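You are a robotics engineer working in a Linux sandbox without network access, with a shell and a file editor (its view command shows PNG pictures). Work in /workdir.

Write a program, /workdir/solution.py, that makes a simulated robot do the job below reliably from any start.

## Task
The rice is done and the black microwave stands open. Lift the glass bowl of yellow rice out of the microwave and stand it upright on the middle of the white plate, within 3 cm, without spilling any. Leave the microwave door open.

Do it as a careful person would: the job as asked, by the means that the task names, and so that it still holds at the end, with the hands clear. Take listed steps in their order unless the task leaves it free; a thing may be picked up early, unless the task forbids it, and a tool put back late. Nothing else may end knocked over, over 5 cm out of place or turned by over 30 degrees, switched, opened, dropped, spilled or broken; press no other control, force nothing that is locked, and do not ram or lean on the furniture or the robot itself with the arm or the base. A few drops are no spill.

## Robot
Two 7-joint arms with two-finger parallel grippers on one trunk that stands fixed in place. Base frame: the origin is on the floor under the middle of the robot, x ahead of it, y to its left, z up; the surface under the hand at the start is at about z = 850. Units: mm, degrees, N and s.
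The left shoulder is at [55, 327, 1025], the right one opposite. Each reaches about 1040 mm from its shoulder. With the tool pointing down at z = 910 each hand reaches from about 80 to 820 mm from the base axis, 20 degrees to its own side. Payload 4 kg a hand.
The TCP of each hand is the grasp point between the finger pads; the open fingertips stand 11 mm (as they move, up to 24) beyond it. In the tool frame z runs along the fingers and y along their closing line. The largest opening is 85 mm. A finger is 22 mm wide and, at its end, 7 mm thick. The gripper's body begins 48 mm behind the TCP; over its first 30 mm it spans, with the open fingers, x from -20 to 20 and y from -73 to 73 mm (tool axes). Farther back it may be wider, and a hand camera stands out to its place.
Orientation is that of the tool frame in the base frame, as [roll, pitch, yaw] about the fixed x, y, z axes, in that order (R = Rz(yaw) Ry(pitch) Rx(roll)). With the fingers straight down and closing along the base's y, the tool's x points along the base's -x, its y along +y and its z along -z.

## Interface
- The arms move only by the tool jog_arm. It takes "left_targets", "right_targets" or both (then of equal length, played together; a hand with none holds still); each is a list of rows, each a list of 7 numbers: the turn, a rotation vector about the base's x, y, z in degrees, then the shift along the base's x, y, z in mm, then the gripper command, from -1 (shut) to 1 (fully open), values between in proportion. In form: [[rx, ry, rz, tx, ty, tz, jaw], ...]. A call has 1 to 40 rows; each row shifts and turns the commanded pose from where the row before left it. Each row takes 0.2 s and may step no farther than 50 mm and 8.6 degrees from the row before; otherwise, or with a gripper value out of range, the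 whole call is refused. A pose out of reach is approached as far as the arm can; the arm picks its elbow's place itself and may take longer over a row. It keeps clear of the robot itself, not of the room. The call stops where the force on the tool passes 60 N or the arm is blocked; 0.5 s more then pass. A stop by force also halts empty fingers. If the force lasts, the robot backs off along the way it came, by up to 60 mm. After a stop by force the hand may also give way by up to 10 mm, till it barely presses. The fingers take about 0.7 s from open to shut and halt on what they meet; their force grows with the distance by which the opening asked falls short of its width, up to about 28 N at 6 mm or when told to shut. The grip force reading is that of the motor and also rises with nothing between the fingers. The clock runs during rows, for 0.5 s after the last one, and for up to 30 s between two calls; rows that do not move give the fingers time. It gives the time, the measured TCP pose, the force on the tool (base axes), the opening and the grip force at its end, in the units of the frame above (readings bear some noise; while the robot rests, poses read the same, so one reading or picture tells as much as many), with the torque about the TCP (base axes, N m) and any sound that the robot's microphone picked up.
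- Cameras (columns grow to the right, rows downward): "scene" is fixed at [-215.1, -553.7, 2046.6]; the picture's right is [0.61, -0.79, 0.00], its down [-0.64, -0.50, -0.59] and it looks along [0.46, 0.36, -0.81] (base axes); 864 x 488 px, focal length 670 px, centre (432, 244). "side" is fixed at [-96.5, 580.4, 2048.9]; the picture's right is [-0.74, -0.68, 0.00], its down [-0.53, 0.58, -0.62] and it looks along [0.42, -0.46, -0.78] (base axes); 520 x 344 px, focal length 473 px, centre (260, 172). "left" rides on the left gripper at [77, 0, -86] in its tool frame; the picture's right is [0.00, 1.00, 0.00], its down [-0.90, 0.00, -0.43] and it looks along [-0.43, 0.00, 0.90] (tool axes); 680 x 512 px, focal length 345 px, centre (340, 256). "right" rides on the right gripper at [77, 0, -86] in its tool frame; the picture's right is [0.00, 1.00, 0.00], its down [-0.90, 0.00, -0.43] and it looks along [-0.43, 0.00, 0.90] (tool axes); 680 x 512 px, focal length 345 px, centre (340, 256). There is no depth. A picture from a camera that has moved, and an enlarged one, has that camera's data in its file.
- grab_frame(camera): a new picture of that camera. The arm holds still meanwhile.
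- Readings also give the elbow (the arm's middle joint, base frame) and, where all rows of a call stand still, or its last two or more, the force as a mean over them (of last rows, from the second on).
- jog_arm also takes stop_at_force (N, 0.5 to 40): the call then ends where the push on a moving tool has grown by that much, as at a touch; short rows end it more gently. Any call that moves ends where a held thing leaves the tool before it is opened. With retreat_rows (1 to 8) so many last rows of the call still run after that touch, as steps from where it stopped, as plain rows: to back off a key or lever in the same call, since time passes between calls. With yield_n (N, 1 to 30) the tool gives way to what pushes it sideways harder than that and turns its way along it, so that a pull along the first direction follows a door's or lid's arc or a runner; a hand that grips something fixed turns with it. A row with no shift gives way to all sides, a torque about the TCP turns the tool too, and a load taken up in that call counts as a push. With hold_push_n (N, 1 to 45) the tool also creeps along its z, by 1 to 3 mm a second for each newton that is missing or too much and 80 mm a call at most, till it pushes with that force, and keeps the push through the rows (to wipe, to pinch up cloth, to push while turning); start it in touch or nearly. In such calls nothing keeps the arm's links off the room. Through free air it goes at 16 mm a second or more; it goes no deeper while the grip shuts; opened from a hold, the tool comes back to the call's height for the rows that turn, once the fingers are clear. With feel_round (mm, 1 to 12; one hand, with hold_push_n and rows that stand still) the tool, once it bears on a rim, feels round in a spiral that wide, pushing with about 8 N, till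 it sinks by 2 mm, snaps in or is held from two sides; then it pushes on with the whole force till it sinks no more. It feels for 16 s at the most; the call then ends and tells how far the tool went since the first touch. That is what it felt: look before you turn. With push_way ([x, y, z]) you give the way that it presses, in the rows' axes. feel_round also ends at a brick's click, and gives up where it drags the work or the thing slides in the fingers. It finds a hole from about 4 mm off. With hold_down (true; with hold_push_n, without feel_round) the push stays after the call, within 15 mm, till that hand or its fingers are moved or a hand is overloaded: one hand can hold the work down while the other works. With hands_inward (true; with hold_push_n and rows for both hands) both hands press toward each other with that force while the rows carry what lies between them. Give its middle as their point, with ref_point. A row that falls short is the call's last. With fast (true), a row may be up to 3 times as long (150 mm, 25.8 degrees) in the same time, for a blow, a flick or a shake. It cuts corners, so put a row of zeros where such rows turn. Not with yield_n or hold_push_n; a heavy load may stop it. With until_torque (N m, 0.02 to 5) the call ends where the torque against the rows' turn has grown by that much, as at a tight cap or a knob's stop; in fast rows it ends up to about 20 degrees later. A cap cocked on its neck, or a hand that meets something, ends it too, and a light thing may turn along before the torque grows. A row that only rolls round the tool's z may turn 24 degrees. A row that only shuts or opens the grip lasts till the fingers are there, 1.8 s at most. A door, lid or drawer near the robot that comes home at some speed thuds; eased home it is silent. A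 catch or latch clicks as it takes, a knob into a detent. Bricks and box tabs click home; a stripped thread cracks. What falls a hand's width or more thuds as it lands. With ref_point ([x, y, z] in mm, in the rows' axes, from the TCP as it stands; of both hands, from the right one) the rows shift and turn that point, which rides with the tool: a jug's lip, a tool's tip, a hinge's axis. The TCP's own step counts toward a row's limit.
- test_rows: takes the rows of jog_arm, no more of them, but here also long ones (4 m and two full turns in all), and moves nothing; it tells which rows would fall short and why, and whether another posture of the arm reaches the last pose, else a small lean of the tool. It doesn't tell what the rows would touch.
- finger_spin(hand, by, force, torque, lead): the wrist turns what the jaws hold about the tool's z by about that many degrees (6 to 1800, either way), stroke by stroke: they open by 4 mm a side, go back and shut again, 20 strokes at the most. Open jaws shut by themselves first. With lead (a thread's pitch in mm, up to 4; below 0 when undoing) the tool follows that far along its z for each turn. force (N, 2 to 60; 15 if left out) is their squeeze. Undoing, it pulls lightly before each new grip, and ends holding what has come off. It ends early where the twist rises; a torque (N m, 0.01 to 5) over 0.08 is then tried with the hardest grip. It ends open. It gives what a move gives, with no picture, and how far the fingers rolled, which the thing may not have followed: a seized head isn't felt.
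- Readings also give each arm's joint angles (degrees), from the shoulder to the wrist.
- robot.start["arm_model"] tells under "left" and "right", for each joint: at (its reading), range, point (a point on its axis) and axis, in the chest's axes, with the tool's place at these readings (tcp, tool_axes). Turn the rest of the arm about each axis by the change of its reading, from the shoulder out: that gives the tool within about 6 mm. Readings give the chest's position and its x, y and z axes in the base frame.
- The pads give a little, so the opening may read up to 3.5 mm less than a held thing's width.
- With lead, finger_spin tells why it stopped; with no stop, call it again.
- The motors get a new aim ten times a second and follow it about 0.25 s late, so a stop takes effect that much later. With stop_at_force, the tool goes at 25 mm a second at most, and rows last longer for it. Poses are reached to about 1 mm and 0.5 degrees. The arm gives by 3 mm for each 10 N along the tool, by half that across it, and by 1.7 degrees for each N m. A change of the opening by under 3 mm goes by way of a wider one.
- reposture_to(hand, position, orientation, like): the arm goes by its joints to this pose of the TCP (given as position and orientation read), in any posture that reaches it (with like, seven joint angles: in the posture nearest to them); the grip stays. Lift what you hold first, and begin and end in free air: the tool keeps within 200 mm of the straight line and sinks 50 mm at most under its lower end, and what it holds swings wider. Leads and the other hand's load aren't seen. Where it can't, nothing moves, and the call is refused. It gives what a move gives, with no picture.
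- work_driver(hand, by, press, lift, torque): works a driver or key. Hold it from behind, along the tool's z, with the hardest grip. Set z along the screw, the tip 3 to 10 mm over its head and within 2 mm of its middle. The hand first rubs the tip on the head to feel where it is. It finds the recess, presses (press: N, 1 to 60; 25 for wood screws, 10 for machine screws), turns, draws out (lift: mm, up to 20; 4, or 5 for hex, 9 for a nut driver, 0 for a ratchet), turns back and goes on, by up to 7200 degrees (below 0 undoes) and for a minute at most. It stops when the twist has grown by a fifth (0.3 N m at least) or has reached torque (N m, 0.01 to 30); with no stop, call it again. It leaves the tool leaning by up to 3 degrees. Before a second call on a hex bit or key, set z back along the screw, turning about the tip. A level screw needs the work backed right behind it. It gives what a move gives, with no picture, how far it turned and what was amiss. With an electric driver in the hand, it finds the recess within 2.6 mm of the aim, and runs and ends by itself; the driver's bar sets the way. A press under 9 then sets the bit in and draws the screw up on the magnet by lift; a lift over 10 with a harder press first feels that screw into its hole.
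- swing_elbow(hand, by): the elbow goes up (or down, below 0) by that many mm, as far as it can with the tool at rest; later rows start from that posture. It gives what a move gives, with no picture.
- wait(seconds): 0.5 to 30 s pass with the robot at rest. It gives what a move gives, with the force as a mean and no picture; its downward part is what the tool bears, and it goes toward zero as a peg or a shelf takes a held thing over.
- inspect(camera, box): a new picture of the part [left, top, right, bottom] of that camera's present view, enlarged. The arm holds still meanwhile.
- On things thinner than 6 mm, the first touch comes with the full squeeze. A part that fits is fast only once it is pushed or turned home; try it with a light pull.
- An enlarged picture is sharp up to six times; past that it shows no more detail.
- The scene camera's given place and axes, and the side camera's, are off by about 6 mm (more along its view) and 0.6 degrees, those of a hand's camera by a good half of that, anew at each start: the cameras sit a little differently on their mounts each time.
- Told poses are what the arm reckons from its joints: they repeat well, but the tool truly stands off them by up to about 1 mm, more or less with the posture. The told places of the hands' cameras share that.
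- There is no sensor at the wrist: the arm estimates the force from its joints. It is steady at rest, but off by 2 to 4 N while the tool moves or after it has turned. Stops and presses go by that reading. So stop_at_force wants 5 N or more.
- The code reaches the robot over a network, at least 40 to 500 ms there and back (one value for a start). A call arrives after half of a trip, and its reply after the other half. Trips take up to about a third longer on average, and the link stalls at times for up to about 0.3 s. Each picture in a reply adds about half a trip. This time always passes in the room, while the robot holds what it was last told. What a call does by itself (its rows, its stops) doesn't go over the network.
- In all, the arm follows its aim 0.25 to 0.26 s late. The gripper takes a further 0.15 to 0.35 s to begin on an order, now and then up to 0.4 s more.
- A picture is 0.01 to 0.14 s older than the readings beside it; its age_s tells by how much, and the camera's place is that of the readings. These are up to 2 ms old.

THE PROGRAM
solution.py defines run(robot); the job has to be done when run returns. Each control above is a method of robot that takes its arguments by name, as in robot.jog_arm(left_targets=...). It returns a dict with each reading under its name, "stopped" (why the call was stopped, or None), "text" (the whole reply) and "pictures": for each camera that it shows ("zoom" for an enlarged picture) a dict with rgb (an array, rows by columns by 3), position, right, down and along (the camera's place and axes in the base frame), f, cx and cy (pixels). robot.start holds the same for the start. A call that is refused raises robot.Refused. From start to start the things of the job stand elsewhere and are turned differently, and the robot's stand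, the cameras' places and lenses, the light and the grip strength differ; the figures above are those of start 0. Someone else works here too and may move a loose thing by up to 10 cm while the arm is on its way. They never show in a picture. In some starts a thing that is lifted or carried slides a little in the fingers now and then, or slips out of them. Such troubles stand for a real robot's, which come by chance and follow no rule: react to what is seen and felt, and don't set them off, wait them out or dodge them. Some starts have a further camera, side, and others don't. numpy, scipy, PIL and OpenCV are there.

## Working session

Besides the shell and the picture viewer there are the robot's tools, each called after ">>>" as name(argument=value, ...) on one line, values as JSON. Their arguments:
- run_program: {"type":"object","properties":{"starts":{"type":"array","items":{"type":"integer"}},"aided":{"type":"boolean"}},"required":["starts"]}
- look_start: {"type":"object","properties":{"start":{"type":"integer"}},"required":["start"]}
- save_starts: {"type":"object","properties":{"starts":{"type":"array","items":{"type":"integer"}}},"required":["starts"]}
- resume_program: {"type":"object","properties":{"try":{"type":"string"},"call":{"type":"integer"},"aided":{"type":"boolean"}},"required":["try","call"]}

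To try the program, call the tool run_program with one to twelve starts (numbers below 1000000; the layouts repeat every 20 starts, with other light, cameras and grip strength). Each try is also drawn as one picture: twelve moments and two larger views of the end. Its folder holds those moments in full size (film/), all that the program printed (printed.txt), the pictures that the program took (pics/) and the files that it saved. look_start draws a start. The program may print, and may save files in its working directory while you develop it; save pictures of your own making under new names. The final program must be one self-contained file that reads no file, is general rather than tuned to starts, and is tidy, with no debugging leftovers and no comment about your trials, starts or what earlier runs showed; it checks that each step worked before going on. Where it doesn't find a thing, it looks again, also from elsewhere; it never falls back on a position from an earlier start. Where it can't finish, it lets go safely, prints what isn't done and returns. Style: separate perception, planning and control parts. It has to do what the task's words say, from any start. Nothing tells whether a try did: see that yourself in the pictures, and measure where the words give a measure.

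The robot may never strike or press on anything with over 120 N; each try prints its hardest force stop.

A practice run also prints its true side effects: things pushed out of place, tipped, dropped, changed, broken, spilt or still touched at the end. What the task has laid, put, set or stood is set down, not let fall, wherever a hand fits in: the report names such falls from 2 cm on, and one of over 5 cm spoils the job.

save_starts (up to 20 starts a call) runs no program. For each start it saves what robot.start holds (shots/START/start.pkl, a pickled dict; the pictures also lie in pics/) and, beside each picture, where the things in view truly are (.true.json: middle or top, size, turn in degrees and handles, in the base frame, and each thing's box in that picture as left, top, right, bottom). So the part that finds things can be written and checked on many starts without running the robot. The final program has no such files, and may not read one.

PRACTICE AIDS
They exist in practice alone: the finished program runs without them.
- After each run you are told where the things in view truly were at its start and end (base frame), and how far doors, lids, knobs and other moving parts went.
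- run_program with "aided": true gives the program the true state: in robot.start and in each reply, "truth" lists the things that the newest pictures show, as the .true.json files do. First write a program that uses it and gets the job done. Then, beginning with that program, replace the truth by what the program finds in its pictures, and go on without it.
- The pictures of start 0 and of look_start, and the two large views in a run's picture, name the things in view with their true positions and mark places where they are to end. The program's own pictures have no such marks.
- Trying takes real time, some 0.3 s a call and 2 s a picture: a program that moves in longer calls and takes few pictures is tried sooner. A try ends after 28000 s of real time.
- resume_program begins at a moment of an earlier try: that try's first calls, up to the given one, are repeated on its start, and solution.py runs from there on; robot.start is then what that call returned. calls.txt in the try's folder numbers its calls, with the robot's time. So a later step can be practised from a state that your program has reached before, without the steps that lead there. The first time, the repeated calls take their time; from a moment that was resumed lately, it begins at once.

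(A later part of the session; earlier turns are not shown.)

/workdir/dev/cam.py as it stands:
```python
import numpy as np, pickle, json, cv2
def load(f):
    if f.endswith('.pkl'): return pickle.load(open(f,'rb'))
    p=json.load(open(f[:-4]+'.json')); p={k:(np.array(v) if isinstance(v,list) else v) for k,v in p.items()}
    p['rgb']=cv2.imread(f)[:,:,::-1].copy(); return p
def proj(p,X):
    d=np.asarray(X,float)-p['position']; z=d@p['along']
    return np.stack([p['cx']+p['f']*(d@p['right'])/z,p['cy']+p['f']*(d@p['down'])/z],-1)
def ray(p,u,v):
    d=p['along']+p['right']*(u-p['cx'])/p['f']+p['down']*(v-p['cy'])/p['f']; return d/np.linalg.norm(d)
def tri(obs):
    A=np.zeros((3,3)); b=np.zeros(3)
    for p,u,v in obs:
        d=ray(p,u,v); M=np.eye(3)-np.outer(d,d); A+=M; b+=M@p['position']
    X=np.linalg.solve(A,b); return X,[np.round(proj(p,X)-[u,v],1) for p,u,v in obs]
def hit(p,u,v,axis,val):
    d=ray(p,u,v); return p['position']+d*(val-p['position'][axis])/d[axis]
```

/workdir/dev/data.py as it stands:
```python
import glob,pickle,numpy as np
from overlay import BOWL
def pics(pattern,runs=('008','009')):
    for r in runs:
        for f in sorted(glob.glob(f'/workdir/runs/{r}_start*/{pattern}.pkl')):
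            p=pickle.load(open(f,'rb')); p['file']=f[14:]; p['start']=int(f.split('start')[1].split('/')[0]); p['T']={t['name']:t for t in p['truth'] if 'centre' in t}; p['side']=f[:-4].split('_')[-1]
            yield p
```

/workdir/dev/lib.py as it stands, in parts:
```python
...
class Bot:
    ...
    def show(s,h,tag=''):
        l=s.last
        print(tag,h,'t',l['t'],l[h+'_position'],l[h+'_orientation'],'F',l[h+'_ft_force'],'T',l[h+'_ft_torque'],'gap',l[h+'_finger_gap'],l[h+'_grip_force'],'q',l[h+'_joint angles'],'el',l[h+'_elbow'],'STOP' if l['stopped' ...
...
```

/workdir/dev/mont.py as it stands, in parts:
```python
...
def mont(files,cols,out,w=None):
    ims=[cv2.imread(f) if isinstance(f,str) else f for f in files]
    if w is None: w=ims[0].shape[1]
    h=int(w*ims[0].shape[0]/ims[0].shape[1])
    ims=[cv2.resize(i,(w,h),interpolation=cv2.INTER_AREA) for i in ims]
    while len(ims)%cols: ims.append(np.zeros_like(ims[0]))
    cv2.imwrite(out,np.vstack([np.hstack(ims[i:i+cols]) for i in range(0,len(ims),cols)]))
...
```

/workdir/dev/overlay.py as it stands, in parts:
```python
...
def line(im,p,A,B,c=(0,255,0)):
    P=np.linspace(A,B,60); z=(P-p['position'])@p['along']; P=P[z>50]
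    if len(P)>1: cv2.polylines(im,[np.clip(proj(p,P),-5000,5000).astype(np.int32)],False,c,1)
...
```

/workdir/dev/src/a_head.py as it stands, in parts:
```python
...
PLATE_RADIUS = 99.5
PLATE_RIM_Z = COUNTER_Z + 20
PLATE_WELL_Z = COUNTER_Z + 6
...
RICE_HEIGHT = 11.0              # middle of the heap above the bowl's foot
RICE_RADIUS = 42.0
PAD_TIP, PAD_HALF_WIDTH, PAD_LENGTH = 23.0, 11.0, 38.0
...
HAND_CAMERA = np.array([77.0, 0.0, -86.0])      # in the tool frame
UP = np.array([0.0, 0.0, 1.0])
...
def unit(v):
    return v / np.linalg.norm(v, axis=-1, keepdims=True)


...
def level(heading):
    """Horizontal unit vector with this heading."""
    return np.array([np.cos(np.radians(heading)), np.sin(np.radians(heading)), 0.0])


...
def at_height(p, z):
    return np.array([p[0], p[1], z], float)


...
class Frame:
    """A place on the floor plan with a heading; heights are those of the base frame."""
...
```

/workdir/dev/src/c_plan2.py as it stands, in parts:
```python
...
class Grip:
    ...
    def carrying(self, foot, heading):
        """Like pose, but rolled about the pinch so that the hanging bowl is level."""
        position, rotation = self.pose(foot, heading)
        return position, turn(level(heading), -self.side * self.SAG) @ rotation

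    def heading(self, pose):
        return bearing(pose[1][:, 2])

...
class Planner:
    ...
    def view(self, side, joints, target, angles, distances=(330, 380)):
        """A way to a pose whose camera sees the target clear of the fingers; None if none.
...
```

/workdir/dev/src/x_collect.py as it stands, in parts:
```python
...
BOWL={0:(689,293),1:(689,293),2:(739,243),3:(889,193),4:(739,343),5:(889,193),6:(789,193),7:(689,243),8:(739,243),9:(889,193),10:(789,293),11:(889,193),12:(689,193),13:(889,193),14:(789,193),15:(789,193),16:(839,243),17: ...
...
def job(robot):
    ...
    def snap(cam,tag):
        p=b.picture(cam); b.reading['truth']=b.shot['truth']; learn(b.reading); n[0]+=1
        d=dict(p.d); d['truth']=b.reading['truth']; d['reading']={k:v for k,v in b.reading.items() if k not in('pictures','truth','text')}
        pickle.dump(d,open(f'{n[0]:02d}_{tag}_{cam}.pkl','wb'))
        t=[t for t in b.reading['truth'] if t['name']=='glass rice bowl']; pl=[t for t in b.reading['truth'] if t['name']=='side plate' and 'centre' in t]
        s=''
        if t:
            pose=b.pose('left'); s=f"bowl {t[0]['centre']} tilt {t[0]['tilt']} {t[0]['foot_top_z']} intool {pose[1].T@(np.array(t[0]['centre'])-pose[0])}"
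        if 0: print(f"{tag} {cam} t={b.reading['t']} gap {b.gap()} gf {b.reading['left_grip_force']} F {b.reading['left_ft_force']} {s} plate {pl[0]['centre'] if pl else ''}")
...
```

View /workdir/dev/m1.png

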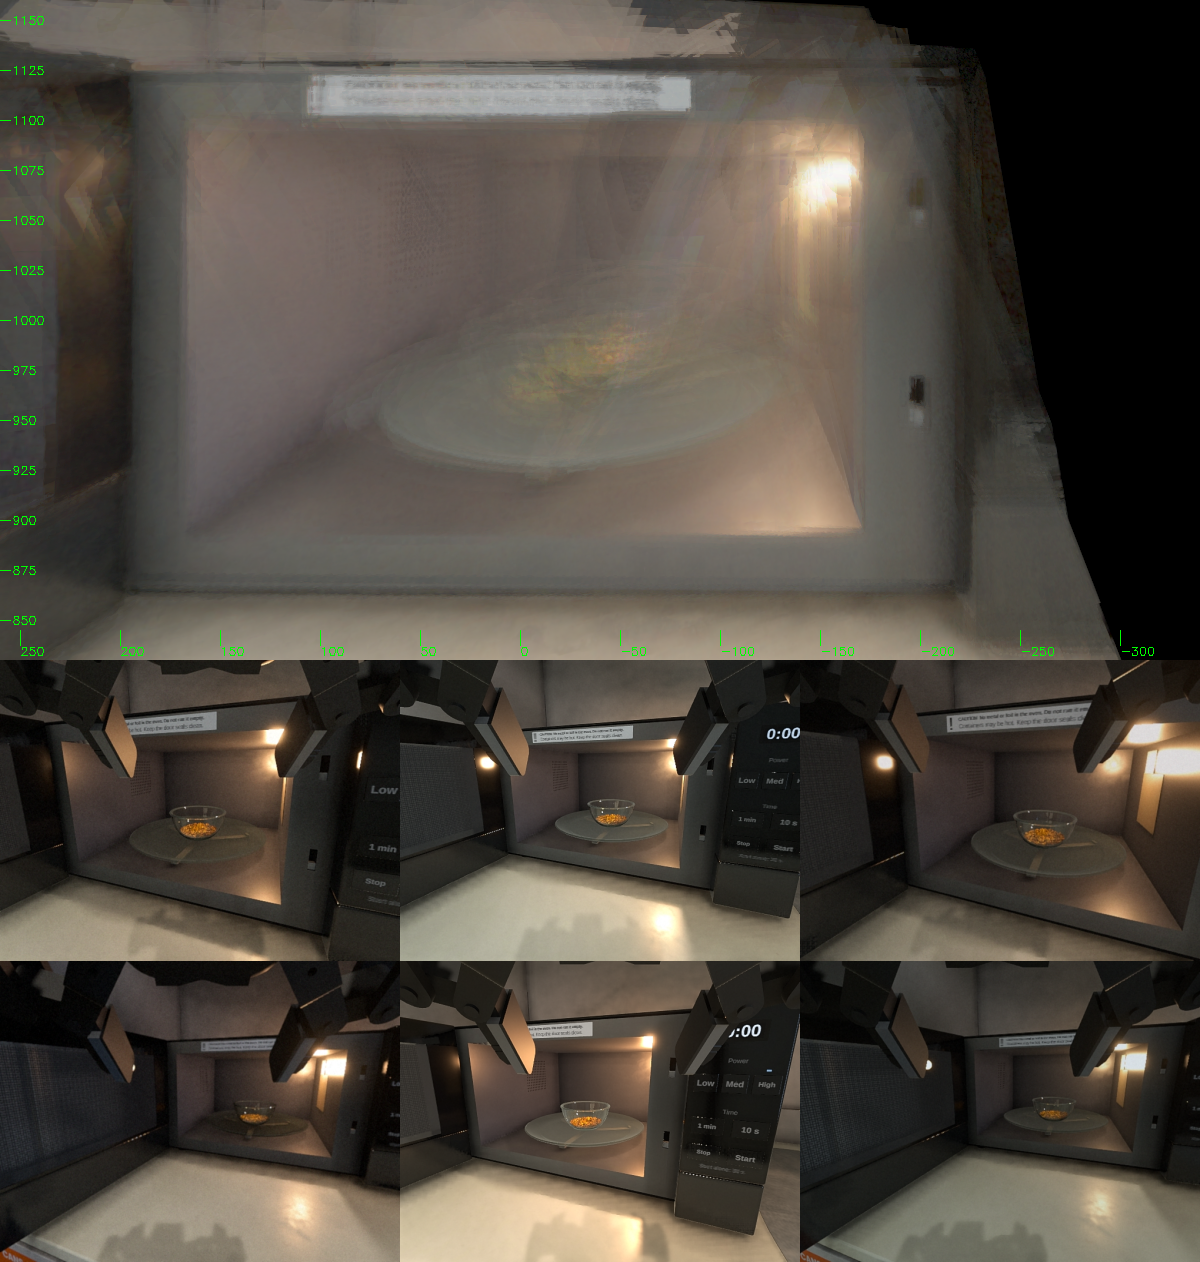

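```bash
cd /workdir; cat > dev/src/b_see.py <<'E'

# ======================================================================================
# Perception: the microwave, the rice bowl and the plate in pictures
# ======================================================================================

class Picture:
    """A picture with its camera. For a hand's camera, gap tells where the fingers hide things."""

    def __init__(self, data, gap=None):
        self.rgb = np.asarray(data["rgb"], np.uint8)
        self.position = np.array(data["position"], float)
        self.axes = np.array([data["right"], data["down"], data["along"]], float)
        self.f = float(data["f"])
        self.centre = np.array([data["cx"], data["cy"]], float) - 0.5
        self.clear = np.zeros(self.rgb.shape[:2], np.uint8)
        self.clear[3:-3, 3:-3] = 1
        self.gradients = {}
        if gap is not None:
            self.hide_fingers(gap)

    def hide_fingers(self, gap):
        to_camera = np.array([(0, 1, 0), (-0.9, 0, -0.43), (-0.43, 0, 0.9)])
        tip = PAD_TIP - 0.12 * gap + 4
        finger = [(x, gap / 2 + y, z) for x in (-14, 14)
                  for y, z in ((-3, tip), (11, tip), (-3, tip - 42), (27, tip - 45))]
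        links = [(x, y, z) for x in (-21, 21)
                 for y, z in ((gap / 2 + 2, tip - 42), (gap / 2 + 30, tip - 42), (80, -62), (5, -62))]
        palm = [(x, y, z) for x in (-35, 35) for y in (0, 45) for z in (-55, -70)]
        for part, side in itertools.product((finger, links, palm), (-1, 1)):
            local = (np.array(part) * (1, side, 1) - HAND_CAMERA) @ to_camera.T
            corners = self.centre + self.f * local[:, :2] / local[:, 2:]
            cv2.fillConvexPoly(self.clear, cv2.convexHull(corners.astype(np.int32)), 0)

    def project(self, points):
        """Pixels of points; those behind the camera land far outside the picture."""
        local = (points - self.position) @ self.axes.T
        return self.centre + self.f * local[..., :2] / np.maximum(local[..., 2:], 1e-3)

    def rays(self, pixels):
        flat = (np.asarray(pixels, float) - self.centre) / self.f
        return unit(np.concatenate([flat, np.ones_like(flat[..., :1])], axis=-1) @ self.axes)

    def gradient(self, blur):
        """Slopes of the three colours' logarithms, so that dim and bright edges count alike."""
        if blur not in self.gradients:
            smooth = cv2.GaussianBlur(np.log(self.rgb.astype(np.float32) + 25), (0, 0), blur)
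            self.gradients[blur] = [cv2.Sobel(smooth, -1, *way, scale=blur / 8) for way in ((1, 0), (0, 1))]
        return self.gradients[blur]

    def edges(self, points, tangents, sided, blur):
        """How clearly (0 to 1) an edge runs through each point along its tangent; NaN if hidden.

        Points come as rows of guesses. Where sided, the edge's left has to be the brighter side.
        """
        pixels = self.project(points)
        along = unit(self.project(points + tangents) - pixels + 1e-9)[..., None]
        maps = np.clip(pixels, -9, 9999).astype(np.float32)
        slope_x, slope_y = (cv2.remap(g, maps, None, cv2.INTER_LINEAR) for g in self.gradient(blur))
        across = slope_x * along[..., 1, :] - slope_y * along[..., 0, :]
        lengthwise = slope_x * along[..., 0, :] + slope_y * along[..., 1, :]
        size = np.where(sided, across.mean(axis=-1), np.sqrt((across ** 2).mean(axis=-1)))
        size = np.maximum(size - np.sqrt((lengthwise ** 2).mean(axis=-1)), 0)
        visible = cv2.remap(self.clear, maps, None, cv2.INTER_NEAREST) > 0
        return np.where(visible, size / (size + 0.03), np.nan)


class Outline:
    """Known edges of a thing that stands level, to be fitted to pictures by x, y and heading."""

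    UNSEEN = 0.15               # what a hidden piece of edge counts

    def __init__(self, strokes):
        self.points = np.vstack([(line[1:] + line[:-1]) / 2 for line, _ in strokes])
        self.tangents = np.vstack([unit(np.diff(line, axis=0)) for line, _ in strokes])
        self.sided = np.concatenate([[sided] * (len(line) - 1) for line, sided in strokes])

    def edges(self, pictures, guesses, blur):
        axes = Rotation.from_euler("z", guesses[:, 2:], True).as_matrix().transpose(0, 2, 1)
        points = self.points @ axes + (guesses * (1, 1, 0))[:, None]
        return np.hstack([picture.edges(points, self.tangents @ axes, self.sided, blur)
                          for picture in pictures])

    def scores(self, pictures, guesses, blur):
        return np.nan_to_num(self.edges(pictures, guesses, blur), nan=self.UNSEEN).mean(axis=1)

    def refine(self, pictures, guess, turning):
        offsets = np.array(list(itertools.product((-1, 0, 1), (-1, 0, 1), (-1, 0, 1) if turning else (0,))))
        for step, blur in ((4, 3.0), (2, 2.0), (1, 1.2), (0.5, 1.2)):
            for _ in range(8):
                guesses = guess + offsets * (step, step, step / 5)
                best = guesses[self.scores(pictures, guesses, blur).argmax()]
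                if np.allclose(best, guess):
                    break
                guess = best
        return guess

    def fit(self, pictures, guesses, turning=False):
        """Best place near any of the guesses, how clear its edges are, and the share in view."""
        scores = np.concatenate([self.scores(pictures, part, 4.0)
                                 for part in np.array_split(guesses, len(guesses) // 1000 + 1)])
        found = []
        for _ in range(5):
            start = guesses[scores.argmax()]
            found.append(self.refine(pictures, start, turning))
            scores[np.linalg.norm((guesses - start)[:, :2], axis=1) < 20] = 0
        found = np.array(found)
        best = found[self.scores(pictures, found, 1.2).argmax()]
        edges = self.edges(pictures, best[None], 1.2)
        seen = np.isfinite(edges)
        return best, float(edges[seen].sum() / max(seen.sum(), 1)), float(seen.mean())


def stroke(corners, sided=False, spacing=10.0):
    pieces = [np.linspace(a, b, int(np.linalg.norm(np.subtract(b, a)) / spacing) + 1, endpoint=False)
              for a, b in zip(corners, corners[1:])]
    return np.vstack(pieces + [corners[-1]]), sided


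def circle(radius, z, count):
    return np.array([at_height(radius * level(a), z) for a in np.linspace(0, 360, count + 1)]), False


def grid(xs, ys, headings=(0.0,)):
    return np.array(list(itertools.product(xs, ys, headings)), float)


MICROWAVE_OUTLINE = Outline([
    stroke([(-161, 168, 892), (-161, -170, 892), (-161, -170, 1099), (-161, 168, 1099),
            (-161, 168, 892)]),                                                      # mouth
    stroke([(-161, 106, 1102.5), (-161, -85, 1102.5), (-161, -85, 1123), (-161, 106, 1123),
            (-161, 106, 1102.5)], sided=True),                                       # warning label
    stroke([(-161, -210, 863.5), (-161, 190, 863.5)], sided=True),                   # lower edge
    stroke([(-161, 195, 1120), (-161, 195, 870)], sided=True),                       # hinge side
    stroke([(155, 168, 1040), (155, 168, 930)]),                                     # far corner
    circle(144, 917, 50)])
PLATE_OUTLINE = Outline([circle(PLATE_RADIUS, PLATE_RIM_Z, 90)])


def find_microwave(pictures, near=None):
    """Frame at the middle of the turntable, x into the cavity; None if it doesn't show."""
    if near is None:
        guesses = grid(np.arange(560, 1060, 12), np.arange(-60, 500, 10), (-12, -6, 0, 6, 12))
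    else:
        guesses = np.array([[*near.origin[:2], near.heading]])
    place_found, clarity, share = MICROWAVE_OUTLINE.fit(pictures, guesses, turning=True)
    find_microwave.last = (clarity, share)
    return Frame(*place_found) if clarity > 0.3 and share > 0.3 else None


def find_plate(picture, near, reach):
    """Middle of the plate within reach of a place, and the share of its rim in view; or None."""
    steps = np.arange(-reach, reach + 1, 6.0)
    (x, y, _), clarity, share = PLATE_OUTLINE.fit([picture], grid(near[0] + steps, near[1] + steps))
    find_plate.last = (clarity, share)
    return (np.array([x, y, PLATE_WELL_Z]), share) if clarity > 0.3 and share > 0.4 else None
E
cat > dev/t8.py <<'E'
import time,sys
from data import *; from mont import mont
for f in ('a_head','b_see'): exec(open(f'/workdir/dev/src/{f}.py').read())
np.set_printoptions(precision=1,suppress=True,linewidth=200)
def P(p): return Picture(p,p['reading'].get(p['side']+'_finger_gap'))
if __name__=='__main__':
  ims=[]
  for a,b,c in zip(pics('*ready_left',('009',)),pics('*look_left'),pics('*app0_left',('009',))):
    t=time.time(); tr=np.array([*BOWL[a['start']],0]); o=''
    for ps in ([a],[b],[a,b]):
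        F=find_microwave([P(p) for p in ps]); o+=f" | {None if F is None else np.r_[F.origin[:2],F.heading]-tr} {np.round(find_microwave.last,2).tolist()}"
    print(a['start'],o,f'{time.time()-t:.0f}s')
  for p in (b,c,next(pics('*exit_left'))):
    q=P(p); im=q.rgb[:,:,::-1].copy(); im[q.clear==0,2]+=60; ims.append(im)
  mont(ims,3,'dev/m1.png',400)
E
python3 dev/t8.py
```

```text
1  | [ 4.5 -1.   0. ] [0.59, 0.6] | [ 5.5 -1.5 -0.2] [0.63, 0.84] | [ 5.  -1.5 -0.2] [0.61, 0.72] 4s
10  | [0.  0.5 0.1] [0.68, 0.59] | [-1.  -0.5  0. ] [0.71, 0.86] | [-0.5  0.   0.1] [0.69, 0.72] 4s
12  | [ 0.  -3.  -0.3] [0.55, 0.69] | [-1.5 -1.5 -0.2] [0.63, 0.79] | [-1.  -2.  -0.3] [0.59, 0.74] 4s
13  | [-11.  -11.5   0.3] [0.55, 0.63] | [-11.  -11.    0.4] [0.45, 0.89] | [-11.  -11.    0.4] [0.49, 0.76] 4s
4  | [ 7.5 -0.5 -0.3] [0.6, 0.59] | [ 4.  -0.5  0. ] [0.52, 0.85] | [ 7.   0.  -0.1] [0.55, 0.72] 4s
5  | [0.  2.  0.6] [0.6, 0.62] | [-1.   0.   0.2] [0.6, 0.9] | [-0.5  1.   0.4] [0.59, 0.76] 4s
6  | [-1.  -2.   0.5] [0.64, 0.7] | [ 1.  -2.5  0.7] [0.53, 0.9] | [ 0.  -2.5  0.6] [0.56, 0.8] 4s
7  | [-1.5 -3.5 -0.5] [0.59, 0.67] | [-2.5 -3.  -0.5] [0.67, 0.87] | [-2.5 -3.  -0.5] [0.62, 0.77] 4s
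8  | [ 2.5  1.  -0.8] [0.57, 0.63] | [-3.5 -2.  -0.1] [0.48, 0.88] | [-1.5 -2.5 -0.2] [0.48, 0.76] 4s
9  | [-14.   -5.5   0.4] [0.58, 0.66] | [-10.5  -4.    0.2] [0.48, 0.89] | [-13.5  -5.5   0.5] [0.51, 0.77] 4s
```

View /workdir/dev/m1.png

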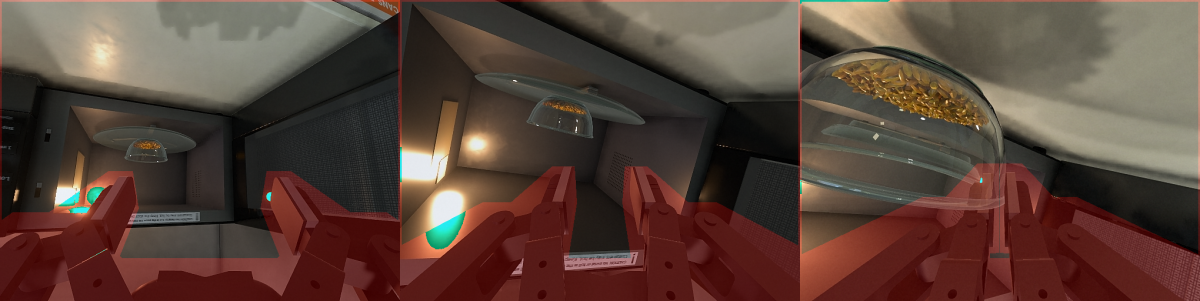

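```bash
cd /workdir; python3 - <<'E'
s=open('dev/src/b_see.py').read()
s=s.replace('''    """Known edges of a thing that stands level, to be fitted to pictures by x, y and heading."""
''','''    """Known edges of a thing that stands level, to be fitted to pictures.

    A guess is x, y, a rise (which takes up a camera's error in pitch) and a heading.
    """
''')
s=s.replace('guesses[:, 2:], True)','guesses[:, 3:], True)').replace("(guesses * (1, 1, 0))[:, None]","guesses[:, None, :3]")
s=s.replace('''    def refine(self, pictures, guess, turning):
        offsets = np.array(list(itertools.product((-1, 0, 1), (-1, 0, 1), (-1, 0, 1) if turning else (0,))))
''','''    def refine(self, pictures, guess):
        offsets = np.array(list(itertools.product(*[(0, -f, f) if f else (0,) for f in self.freedom])))
''').replace("offsets * (step, step, step / 5)","step * offsets")
s=s.replace("def __init__(self, strokes):\n","def __init__(self, strokes, freedom):\n        self.freedom = freedom\n").replace("guesses, turning=False):","guesses):").replace("start, turning))","start))").replace(", turning=True)",")")
s=s.replace("itertools.product(xs, ys, headings)","itertools.product(xs, ys, (0,), headings)").replace("circle(144, 917, 50)])","circle(144, 917, 50)], freedom=(1, 1, 0.4, 0.2))").replace("PLATE_RIM_Z, 90)])","PLATE_RIM_Z, 90)], freedom=(1, 1, 0, 0))")
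s=s.replace("[[*near.origin[:2], near.heading]]","[[*near.origin, near.heading]]").replace("place_found, clarity, share =","(x, y, rise, heading), clarity, share =").replace("Frame(*place_found)","Frame(x, y, heading)").replace("(x, y, _), clarity","(x, y, _, _), clarity").replace("find_microwave.last = (clarity, share)","find_microwave.last = (clarity, share, rise)")
s+='''

class Rice:
    """A patch of rice in a picture: the way to its middle, and how far away its width puts it."""

    def __init__(self, picture, patch):
        rows, columns = np.nonzero(patch)
        rays = picture.rays(np.c_[columns, rows])
        self.camera, self.pixel = picture.position, 1 / picture.f
        self.area = len(rows)
        self.whole = not (cv2.dilate(patch, np.ones((5, 5), np.uint8)) > picture.clear).any()
        middle = unit(rays.mean(axis=0))
        left = unit(np.cross(UP, middle))
        angles = np.arcsin(rays @ left)
        self.way = unit(middle + left * (angles.max() + angles.min()) / 2)
        self.distance = RICE_RADIUS / np.sin((np.ptp(angles) + self.pixel) / 2)
        self.middle = self.camera + self.distance * self.way

    def misfit(self, foot):
        """Sideways, upward and lengthwise deviation from a bowl's place, in usual errors."""
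        offset = foot + RICE_HEIGHT * UP - self.camera
        left = unit(np.cross(UP, self.way))
        distance = np.linalg.norm(offset)
        across = 2 + 0.006 * distance
        lengthwise = 1 + 0.01 * distance + 2 * self.pixel * distance ** 2 / (2 * RICE_RADIUS)
        return np.array([offset @ left / across, offset @ np.cross(self.way, left) / (across + 1),
                         (distance - self.distance) / lengthwise / (1 if self.whole else 20)])


def rice_patches(picture):
    """Grainy, deep yellow patches, the largest first."""
    colour = cv2.GaussianBlur(picture.rgb.astype(np.float32), (0, 0), 0.8)
    red, green, blue = cv2.split(colour)
    yellow = ((red - blue > 0.55 * red + 4) & (green - blue > 0.16 * red) & (green < 1.02 * red)
              & (picture.clear > 0))
    shade = np.log(green + 10)
    grain = np.abs(shade - cv2.GaussianBlur(shade, (0, 0), 2.5))
    closed = cv2.morphologyEx(yellow.astype(np.uint8), cv2.MORPH_CLOSE, np.ones((3, 3), np.uint8))
    closed = cv2.morphologyEx(closed, cv2.MORPH_OPEN, np.ones((2, 2), np.uint8))
    labels, count = ndimage.label(ndimage.binary_fill_holes(closed))
    patches = []
    for label in 1 + np.flatnonzero(np.bincount(labels.ravel())[1:] > 80):
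        patch = labels == label
        if np.median(grain[patch]) > 0.03:
            patches.append(Rice(picture, patch.astype(np.uint8)))
            patches[-1].grain = np.median(grain[patch]); patches[-1].patch = patch
    return sorted(patches, key=lambda rice: -rice.area)
'''
open('dev/src/b_see.py','w').write(s)
s=open('dev/t8.py').read()
s=s.replace("for ps in ([a],[b],[a,b]):","for ps in ([b],[a,b],[b,c]):"); s=s[:s.index("  for p in (b,c")]
open('dev/t8.py','w').write(s)
E
python3 dev/t8.py
cat > dev/t9.py <<'E'
from t8 import *
for pat in sys.argv[1:]:
  rows=[];extra=0
  for p in pics('*'+pat):
    if 'glass rice bowl' not in p['T']: continue
    c=np.array(p['T']['glass rice bowl']['centre'])-(28.5-RICE_HEIGHT)*UP; R=rice_patches(P(p))
    good=[r for r in R if np.linalg.norm(np.cross(r.way,c-r.camera))<40]; extra+=len(R)-len(good[:1])
    if not good: print('  none',p['file']); continue
    r=good[0]; o=c-r.camera; l=unit(np.cross(UP,r.way)); d=np.linalg.norm(o)
    rows.append([d,o@l,o@np.cross(r.way,l),r.distance-d,100*(r.distance/d-1),100*r.grain,r.whole,R.index(r)])
  rows=np.array(rows); print(pat,len(rows),'extra',extra,'[d,side,up,derr,%,grain,whole,rank] mean',rows.mean(0),'sd',rows.std(0)[1:6],'min',rows.min(0)[1:6],'max',rows.max(0)[1:6])
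E
python3 dev/t9.py look_left app0_left app1_left entry_left lift_left carry_left away_left away_right over_right
```

```text
1  | [ 6.  -1.5 -0.2] [0.63, 0.84, -0.4] | [ 5.  -1.5 -0.2] [0.61, 0.72, -0.2] | [ 5.  -1.5 -0.2] [0.58, 0.73, 0.6] 5s
10  | [-2.  -0.5  0.1] [0.71, 0.86, 0.8] | [-1.5 -0.5  0.1] [0.7, 0.72, 0.6] | [-1.  -1.  -0.1] [0.64, 0.73, 0.0] 6s
12  | [-2.5 -2.  -0.4] [0.66, 0.79, 1.0] | [-2.  -2.  -0.4] [0.63, 0.73, 1.0] | [-2.  -2.  -0.3] [0.57, 0.67, 0.8] 6s
13  | [ 4.5 -3.  -0.6] [0.6, 0.89, -6.0] | [ 4.  -3.  -0.3] [0.57, 0.79, -6.6] | [ 4.  -2.5 -0.5] [0.53, 0.75, -5.8] 6s
4  | [ 2.5 -2.  -0.4] [0.67, 0.85, 3.6] | [ 2.5 -2.  -0.4] [0.68, 0.7, 3.6] | [ 2.  -2.  -0.3] [0.62, 0.74, 3.4] 5s
5  | [-0.5  0.   0.1] [0.6, 0.9, -0.2] | [0.  1.  0.4] [0.59, 0.76, -0.2] | [0.  0.  0.2] [0.53, 0.74, -1.0] 6s
6  | [7.  2.5 0.5] [0.66, 0.91, -3.2] | [6.  2.  0.5] [0.64, 0.84, -4.0] | [6.5 2.5 0.4] [0.59, 0.76, -2.8] 6s
7  | [-2.5 -3.  -0.5] [0.67, 0.87, 0.0] | [-2.5 -3.  -0.5] [0.62, 0.77, 0.0] | [-2.  -3.  -0.5] [0.61, 0.73, -0.6] 5s
8  | [-5.  -3.  -0.6] [0.69, 0.88, 3.2] | [-5.  -4.  -0.7] [0.63, 0.75, 3.6] | [-4.5 -3.  -0.4] [0.58, 0.74, 2.0] 5s
9  | [ 4.   3.5 -0.5] [0.65, 0.9, -6.0] | [ 1.5  2.5 -0.3] [0.61, 0.83, -7.0] | [ 3.   2.  -1.8] [0.56, 0.76, -5.4] 5s
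look_left 10 extra 13 [d,side,up,derr,%,grain,whole,rank] mean [521.    0.4  -3.9  51.7   9.6   7.5   1.    0.2] sd [ 2.9  2.4 32.6  5.   0.9] min [-7.5 -8.3 13.5  2.2  6. ] max [  3.4  -0.1 134.4  21.8   9.1]
app0_left 14 extra 2 [d,side,up,derr,%,grain,whole,rank] mean [381.3   1.1  -3.2  27.5   7.2   9.8   1.    0. ] sd [ 1.8  2.9 12.2  3.2  0.7] min [-2.9 -8.7 11.6  3.1  8.2] max [ 3.3  2.5 61.6 16.3 10.7]
app1_left 14 extra 0 [d,side,up,derr,%,grain,whole,rank] mean [252.2   1.   -2.7  14.4   5.7   9.4   1.    0. ] sd [1.5 2.8 3.8 1.5 0.9] min [-2.7 -7.5  7.8  3.1  7.9] max [ 2.6  2.5 20.8  8.3 11.9]
entry_left 14 extra 2 [d,side,up,derr,%,grain,whole,rank] mean [130.2   1.   -1.1   7.7   5.9   9.5   1.    0. ] sd [2.5 2.7 9.8 7.5 0.9] min [-6.1 -6.  -1.9 -1.5  7.7] max [ 4.   4.1 40.6 31.4 11.7]
lift_left 14 extra 1 [d,side,up,derr,%,grain,whole,rank] mean [133.    1.4  -1.4   6.7   5.    9.8   1.    0. ] sd [2.  2.7 7.4 5.5 1.1] min [-3.7 -6.  -1.3 -0.9  7.8] max [ 3.9  3.7 30.3 22.8 12.9]
carry_left 51 extra 29 [d,side,up,derr,%,grain,whole,rank] mean [133.8   3.3  -2.4  17.2  12.9   7.6   1.    0. ] sd [ 3.2  2.2 14.3 10.5  0.8] min [-2.8 -6.5  1.8  1.3  5.7] max [13.4  3.8 90.9 65.8  9.6]
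away_left 13 extra 1 [d,side,up,derr,%,grain,whole,rank] mean [231.4   1.   -2.3  32.9  14.1   8.5   1.    0. ] sd [ 3.   2.1 34.4 14.6  1.1] min [-2.4 -6.1 13.5  5.9  6.4] max [ 10.2   1.5 149.1  63.4   9.6]
away_right 13 extra 0 [d,side,up,derr,%,grain,whole,rank] mean [324.2  -1.5  -0.7  21.4   6.6   7.3   1.    0. ] sd [2.5 5.2 4.2 1.3 0.9] min [ -7.2 -12.   13.6   4.2   5.9] max [ 2.3  6.3 30.1  9.3  8.8]
over_right 13 extra 0 [d,side,up,derr,%,grain,whole,rank] mean [301.4  -1.5  -2.   20.4   6.8   7.6   1.    0. ] sd [2.3 5.9 5.3 1.8 1. ] min [ -6.4 -13.9  12.4   4.1   6.3] max [ 2.4  5.9 30.2  9.9  9.5]
```

```bash
cd /workdir; cat > dev/t10.py <<'E'
from t8 import *
items=[]
for pat in ('look_left','entry_left','carry_left','away_left','away_right'):
  L=[]
  for p in pics('*'+pat):
    c=np.array(p['T']['glass rice bowl']['centre'])-(28.5-RICE_HEIGHT)*UP; q=P(p); R=rice_patches(q)
    good=[r for r in R if np.linalg.norm(np.cross(r.way,c-r.camera))<40]; r=good[0]; d=np.linalg.norm(c-r.camera)
    u,v=q.project(c); h=q.f*60/d; im=cv2.getRectSubPix(q.rgb,(int(2*h),int(1.5*h)),(u,v)); m=cv2.getRectSubPix(r.patch.astype(np.uint8)*255,(int(2*h),int(1.5*h)),(u,v))
    im=cv2.resize(im,(300,225))[:,:,::-1].copy(); m=cv2.resize(m,(300,225))>127
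    cv2.drawContours(im,cv2.findContours(m.astype(np.uint8),0,1)[0],-1,(255,255,0),1); L.append((abs(r.distance/d-1.05),im))
  items+=[x[1] for x in sorted(L,key=lambda x:-x[0])[:2]]
mont(items[0::2]+items[1::2],5,'dev/m2.png',240)
from cam import load
ims=[]
for s in (3,0):
    p=load(f'shots/{s}/pics/000_left.png'); im=(255*(p['rgb'][290:500,90:300,::-1]/255.)**0.6).astype(np.uint8); im=cv2.resize(im,None,fx=2.857,fy=2.857,interpolation=cv2.INTER_CUBIC)
    A=np.array([(0,1,0),(-0.903,0,-0.43),(-0.43,0,0.903)])
    for y in (-42.6,-49.6):
        X=np.array([(11,y,11),(-11,y,11),(-11,y,-27),(11,y,-27)]); l=(X-HAND_CAMERA)@A.T; uv=(np.array([p['cx'],p['cy']])+p['f']*l[:,:2]/l[:,2:]-(90,290))*2.857
        cv2.polylines(im,[uv.astype(np.int32)],True,(0,255,0),1)
    ims.append(im)
cv2.imwrite('dev/m1.png',np.vstack([cv2.imread('dev/m2.png'),np.hstack(ims)]))
from scipy.spatial.transform import Rotation as Rot
p=next(pics('*look_left')); R=Rot.from_euler('xyz',p['reading']['left_orientation'],True).as_matrix(); np.set_printoptions(precision=4); print(np.array([p['right'],p['down'],p['along']])@R,(p['position']-np.array(p['reading']['left_position']))@R,p['f'])
print([(round(p['f']),((p['position']-np.array(p['reading']['left_position']))@Rot.from_euler('xyz',p['reading']['left_orientation'],True).as_matrix()).round().tolist()) for p in pics('*look_left')])
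E
python3 dev/t10.py
```

```text
[[ 0.0006  1.     -0.0005]
 [-0.9027  0.0004 -0.4301]
 [-0.4302  0.0007  0.9028]] [ 76.372    0.5169 -85.4065] 345.0
[(345, [76.0, 1.0, -85.0]), (345, [77.0, -0.0, -85.0]), (345, [77.0, 0.0, -86.0]), (345, [77.0, -1.0, -87.0]), (345, [78.0, 1.0, -86.0]), (345, [78.0, 0.0, -87.0]), (345, [77.0, -0.0, -85.0]), (345, [77.0, -0.0, -86.0]), (345, [78.0, 0.0, -87.0]), (345, [77.0, 1.0, -85.0])]
```

View /workdir/dev/m1.png

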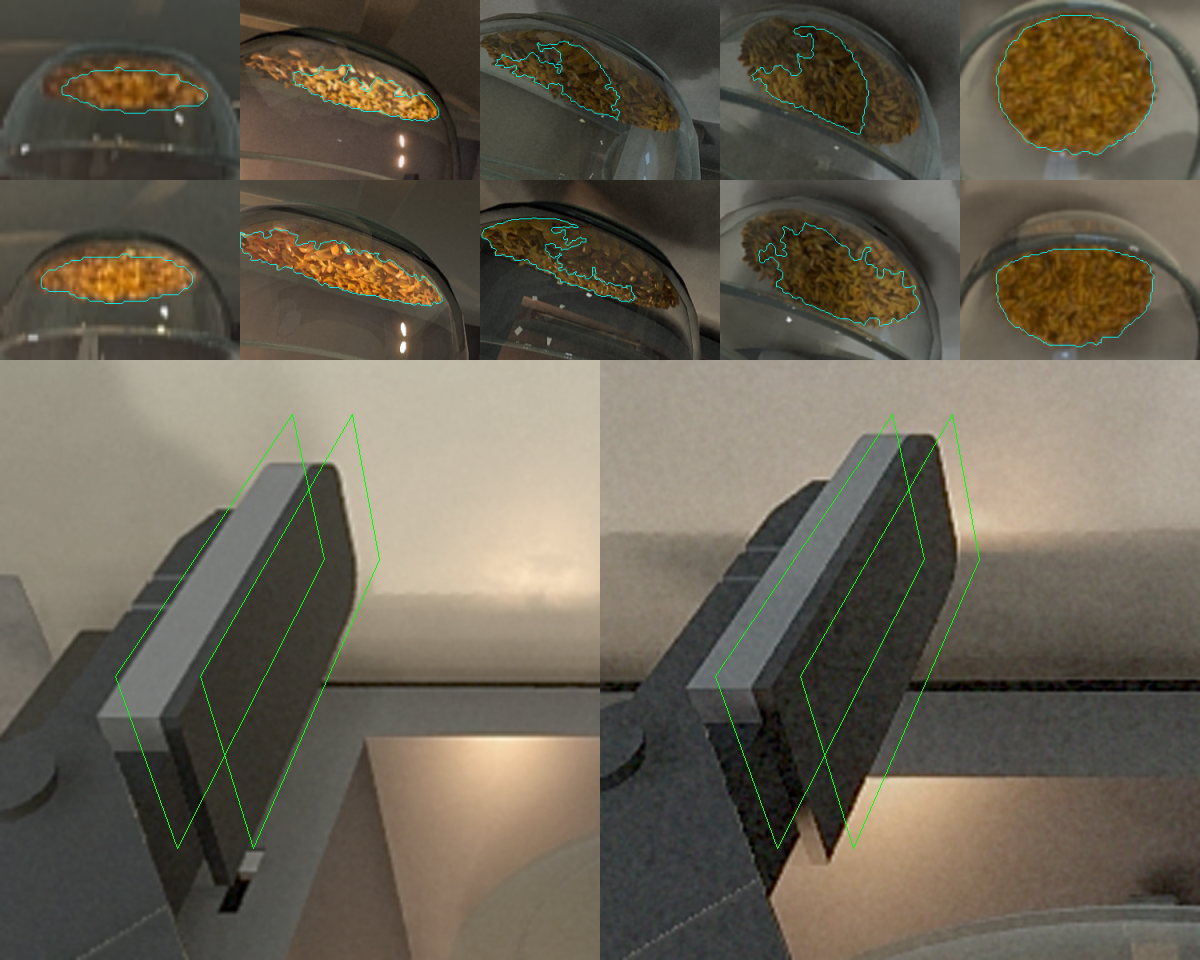

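```bash
cd /workdir; cat > dev/t11.py <<'E'
from t8 import *
from cam import load
AX=np.array([(0,1,0),(-0.9028,0,-0.4301),(-0.4301,0,0.9028)])
def toolpic(p): return Picture({**p,'position':HAND_CAMERA,'right':AX[0],'down':AX[1],'along':AX[2]})
def model(tip=5,L=35,a=42.3,b=44.2,c=49,x=11):
    S=[]
    for s in (-1,1):
        strip=[(x,s*b,tip),(x,s*c,tip),(x,s*c,tip-L),(x,s*b,tip-L),(x,s*b,tip)]
        S+=[stroke(strip[::s][:2],False,1.5),stroke(strip[::s][1:],False,1.5),stroke([(x-2,s*a,tip),(-x+2,s*a,tip)],False,1.5),stroke([(-x,s*a,tip-3),(-x,s*a,tip-L)],False,1.5)]
    return Outline(S,(.4,.4,.4,0))
G=np.array(list(itertools.product(np.arange(-9,9.1,1.5),np.arange(-7.5,7.6,1.5),np.arange(-10.5,10.6,1.5),(0,))))
def fit(M,ps):
    sc=M.scores(ps,G,2.0); best=None
    for i in np.argsort(-sc)[:4]:
        g=G[i]
        offs=np.array(list(itertools.product((0,-1,1),(0,-1,1),(0,-1,1),(0,))))
        for st,bl in ((.8,2.0),(.4,1.2),(.2,1.2)):
            for _ in range(8):
                c=g+st*offs; s=M.scores(ps,c,bl); g=c[s.argmax()]
                if s.argmax()==0: break
        if best is None or s.max()>best[1]: best=(g,s.max())
    return best
if __name__=='__main__':
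  PS=[[toolpic(load(f'shots/{s}/pics/000_{h}.png'))] for s in range(20) for h in ('left','right')]
  par=dict(tip=5,L=35,a=42.3,b=44.2,c=49,x=11); F=[fit(model(**par),ps) for ps in PS]; gs=np.array([f[0] for f in F])
  print(gs.mean(0),gs.std(0),np.round([f[1] for f in F],2).tolist())
  def total(par):
    M=model(**par); offs=np.array(list(itertools.product((0,-.4,.4),(0,),(0,-.4,.4,-.8,.8),(0,)))); return np.mean([M.scores(ps,g+offs,1.2).max() for ps,g in zip(PS,gs)])
  for k in ['L','a','b','c','x','L','a','c']:
    v=par[k]+np.arange(-4,5)*(0.7 if k=='L' else 0.25); par[k]=float(v[np.argmax([total({**par,k:u}) for u in v])])
  print(par); F=[fit(model(**par),ps) for ps in PS]; gs=np.array([f[0] for f in F]); print(gs.mean(0),gs.std(0),np.min([f[1] for f in F]))
  for a,b in zip(pics('*ready_left',('009',)),pics('*look_left')):
    s=a['start']; print(s,gs[2*s][:3],fit(model(**par),[toolpic(a)])[0][:3],fit(model(**par),[toolpic(b)]))
E
python3 dev/t11.py
```

```text
[0.6 0.1 3.5 0. ] [2.4 1.9 3.5 0. ] [0.71, 0.79, 0.74, 0.77, 0.74, 0.77, 0.74, 0.81, 0.8, 0.79, 0.71, 0.81, 0.68, 0.8, 0.77, 0.77, 0.7, 0.72, 0.76, 0.78, 0.8, 0.72, 0.77, 0.76, 0.73, 0.8, 0.76, 0.79, 0.65, 0.73, 0.66, 0.73, 0.75, 0.7, 0.77, 0.71, 0.7, 0.71, 0.74, 0.79]
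{'tip': 5, 'L': 35.0, 'a': 42.05, 'b': 44.2, 'c': 49.25, 'x': 10.5}
[0.9 0.1 3.5 0. ] [2.5 1.9 3.5 0. ] 0.6936898534638767
1 [ 0.3 -3.4  5.9] [ 0.3 -3.4  5.7] (array([ 0.5, -3.4,  5.3,  0. ]), np.float64(0.7480648959270825))
10 [ 2.4 -0.6  0.2] [ 2.5 -0.6  0.4] (array([ 2.5, -0.6,  0.4,  0. ]), np.float64(0.7812286377171078))
12 [ 0.9 -0.6  0. ] [ 0.9 -0.6  0.3] (array([ 0.9, -0.6,  0.3,  0. ]), np.float64(0.7192992469332571))
13 [ 0.6 -0.9  8.8] [ 0.6 -0.9  9. ] (array([ 0.6, -0.9,  9. ,  0. ]), np.float64(0.7241309993712035))
4 [-0.9 -3.2  3. ] [-1.  -3.   3.2] (array([-0.9, -3.2,  3.3,  0. ]), np.float64(0.7520688866614642))
5 [1.5 0.9 2.8] [1.3 0.8 2.8] (array([1.5, 0.9, 2.6, 0. ]), np.float64(0.7443685922837804))
6 [-1.3  0.4  7.7] [-1.3  0.4  7.5] (array([-1.3,  0.4,  7.5,  0. ]), np.float64(0.7901440014523173))
7 [ 3.2 -0.7  0.3] [ 3.2 -0.7  0.6] (array([ 3.2, -0.7,  0.5,  0. ]), np.float64(0.7456735669922653))
8 [ 2.3  1.1 -2.8] [ 2.3  1.1 -2.7] (array([ 2.3,  1.1, -2.6,  0. ]), np.float64(0.7662115559019264))
9 [1.7 1.9 9.8] [1.7 1.9 9.7] (array([1.9, 1.9, 9.9, 0. ]), np.float64(0.7552092842969159))
```

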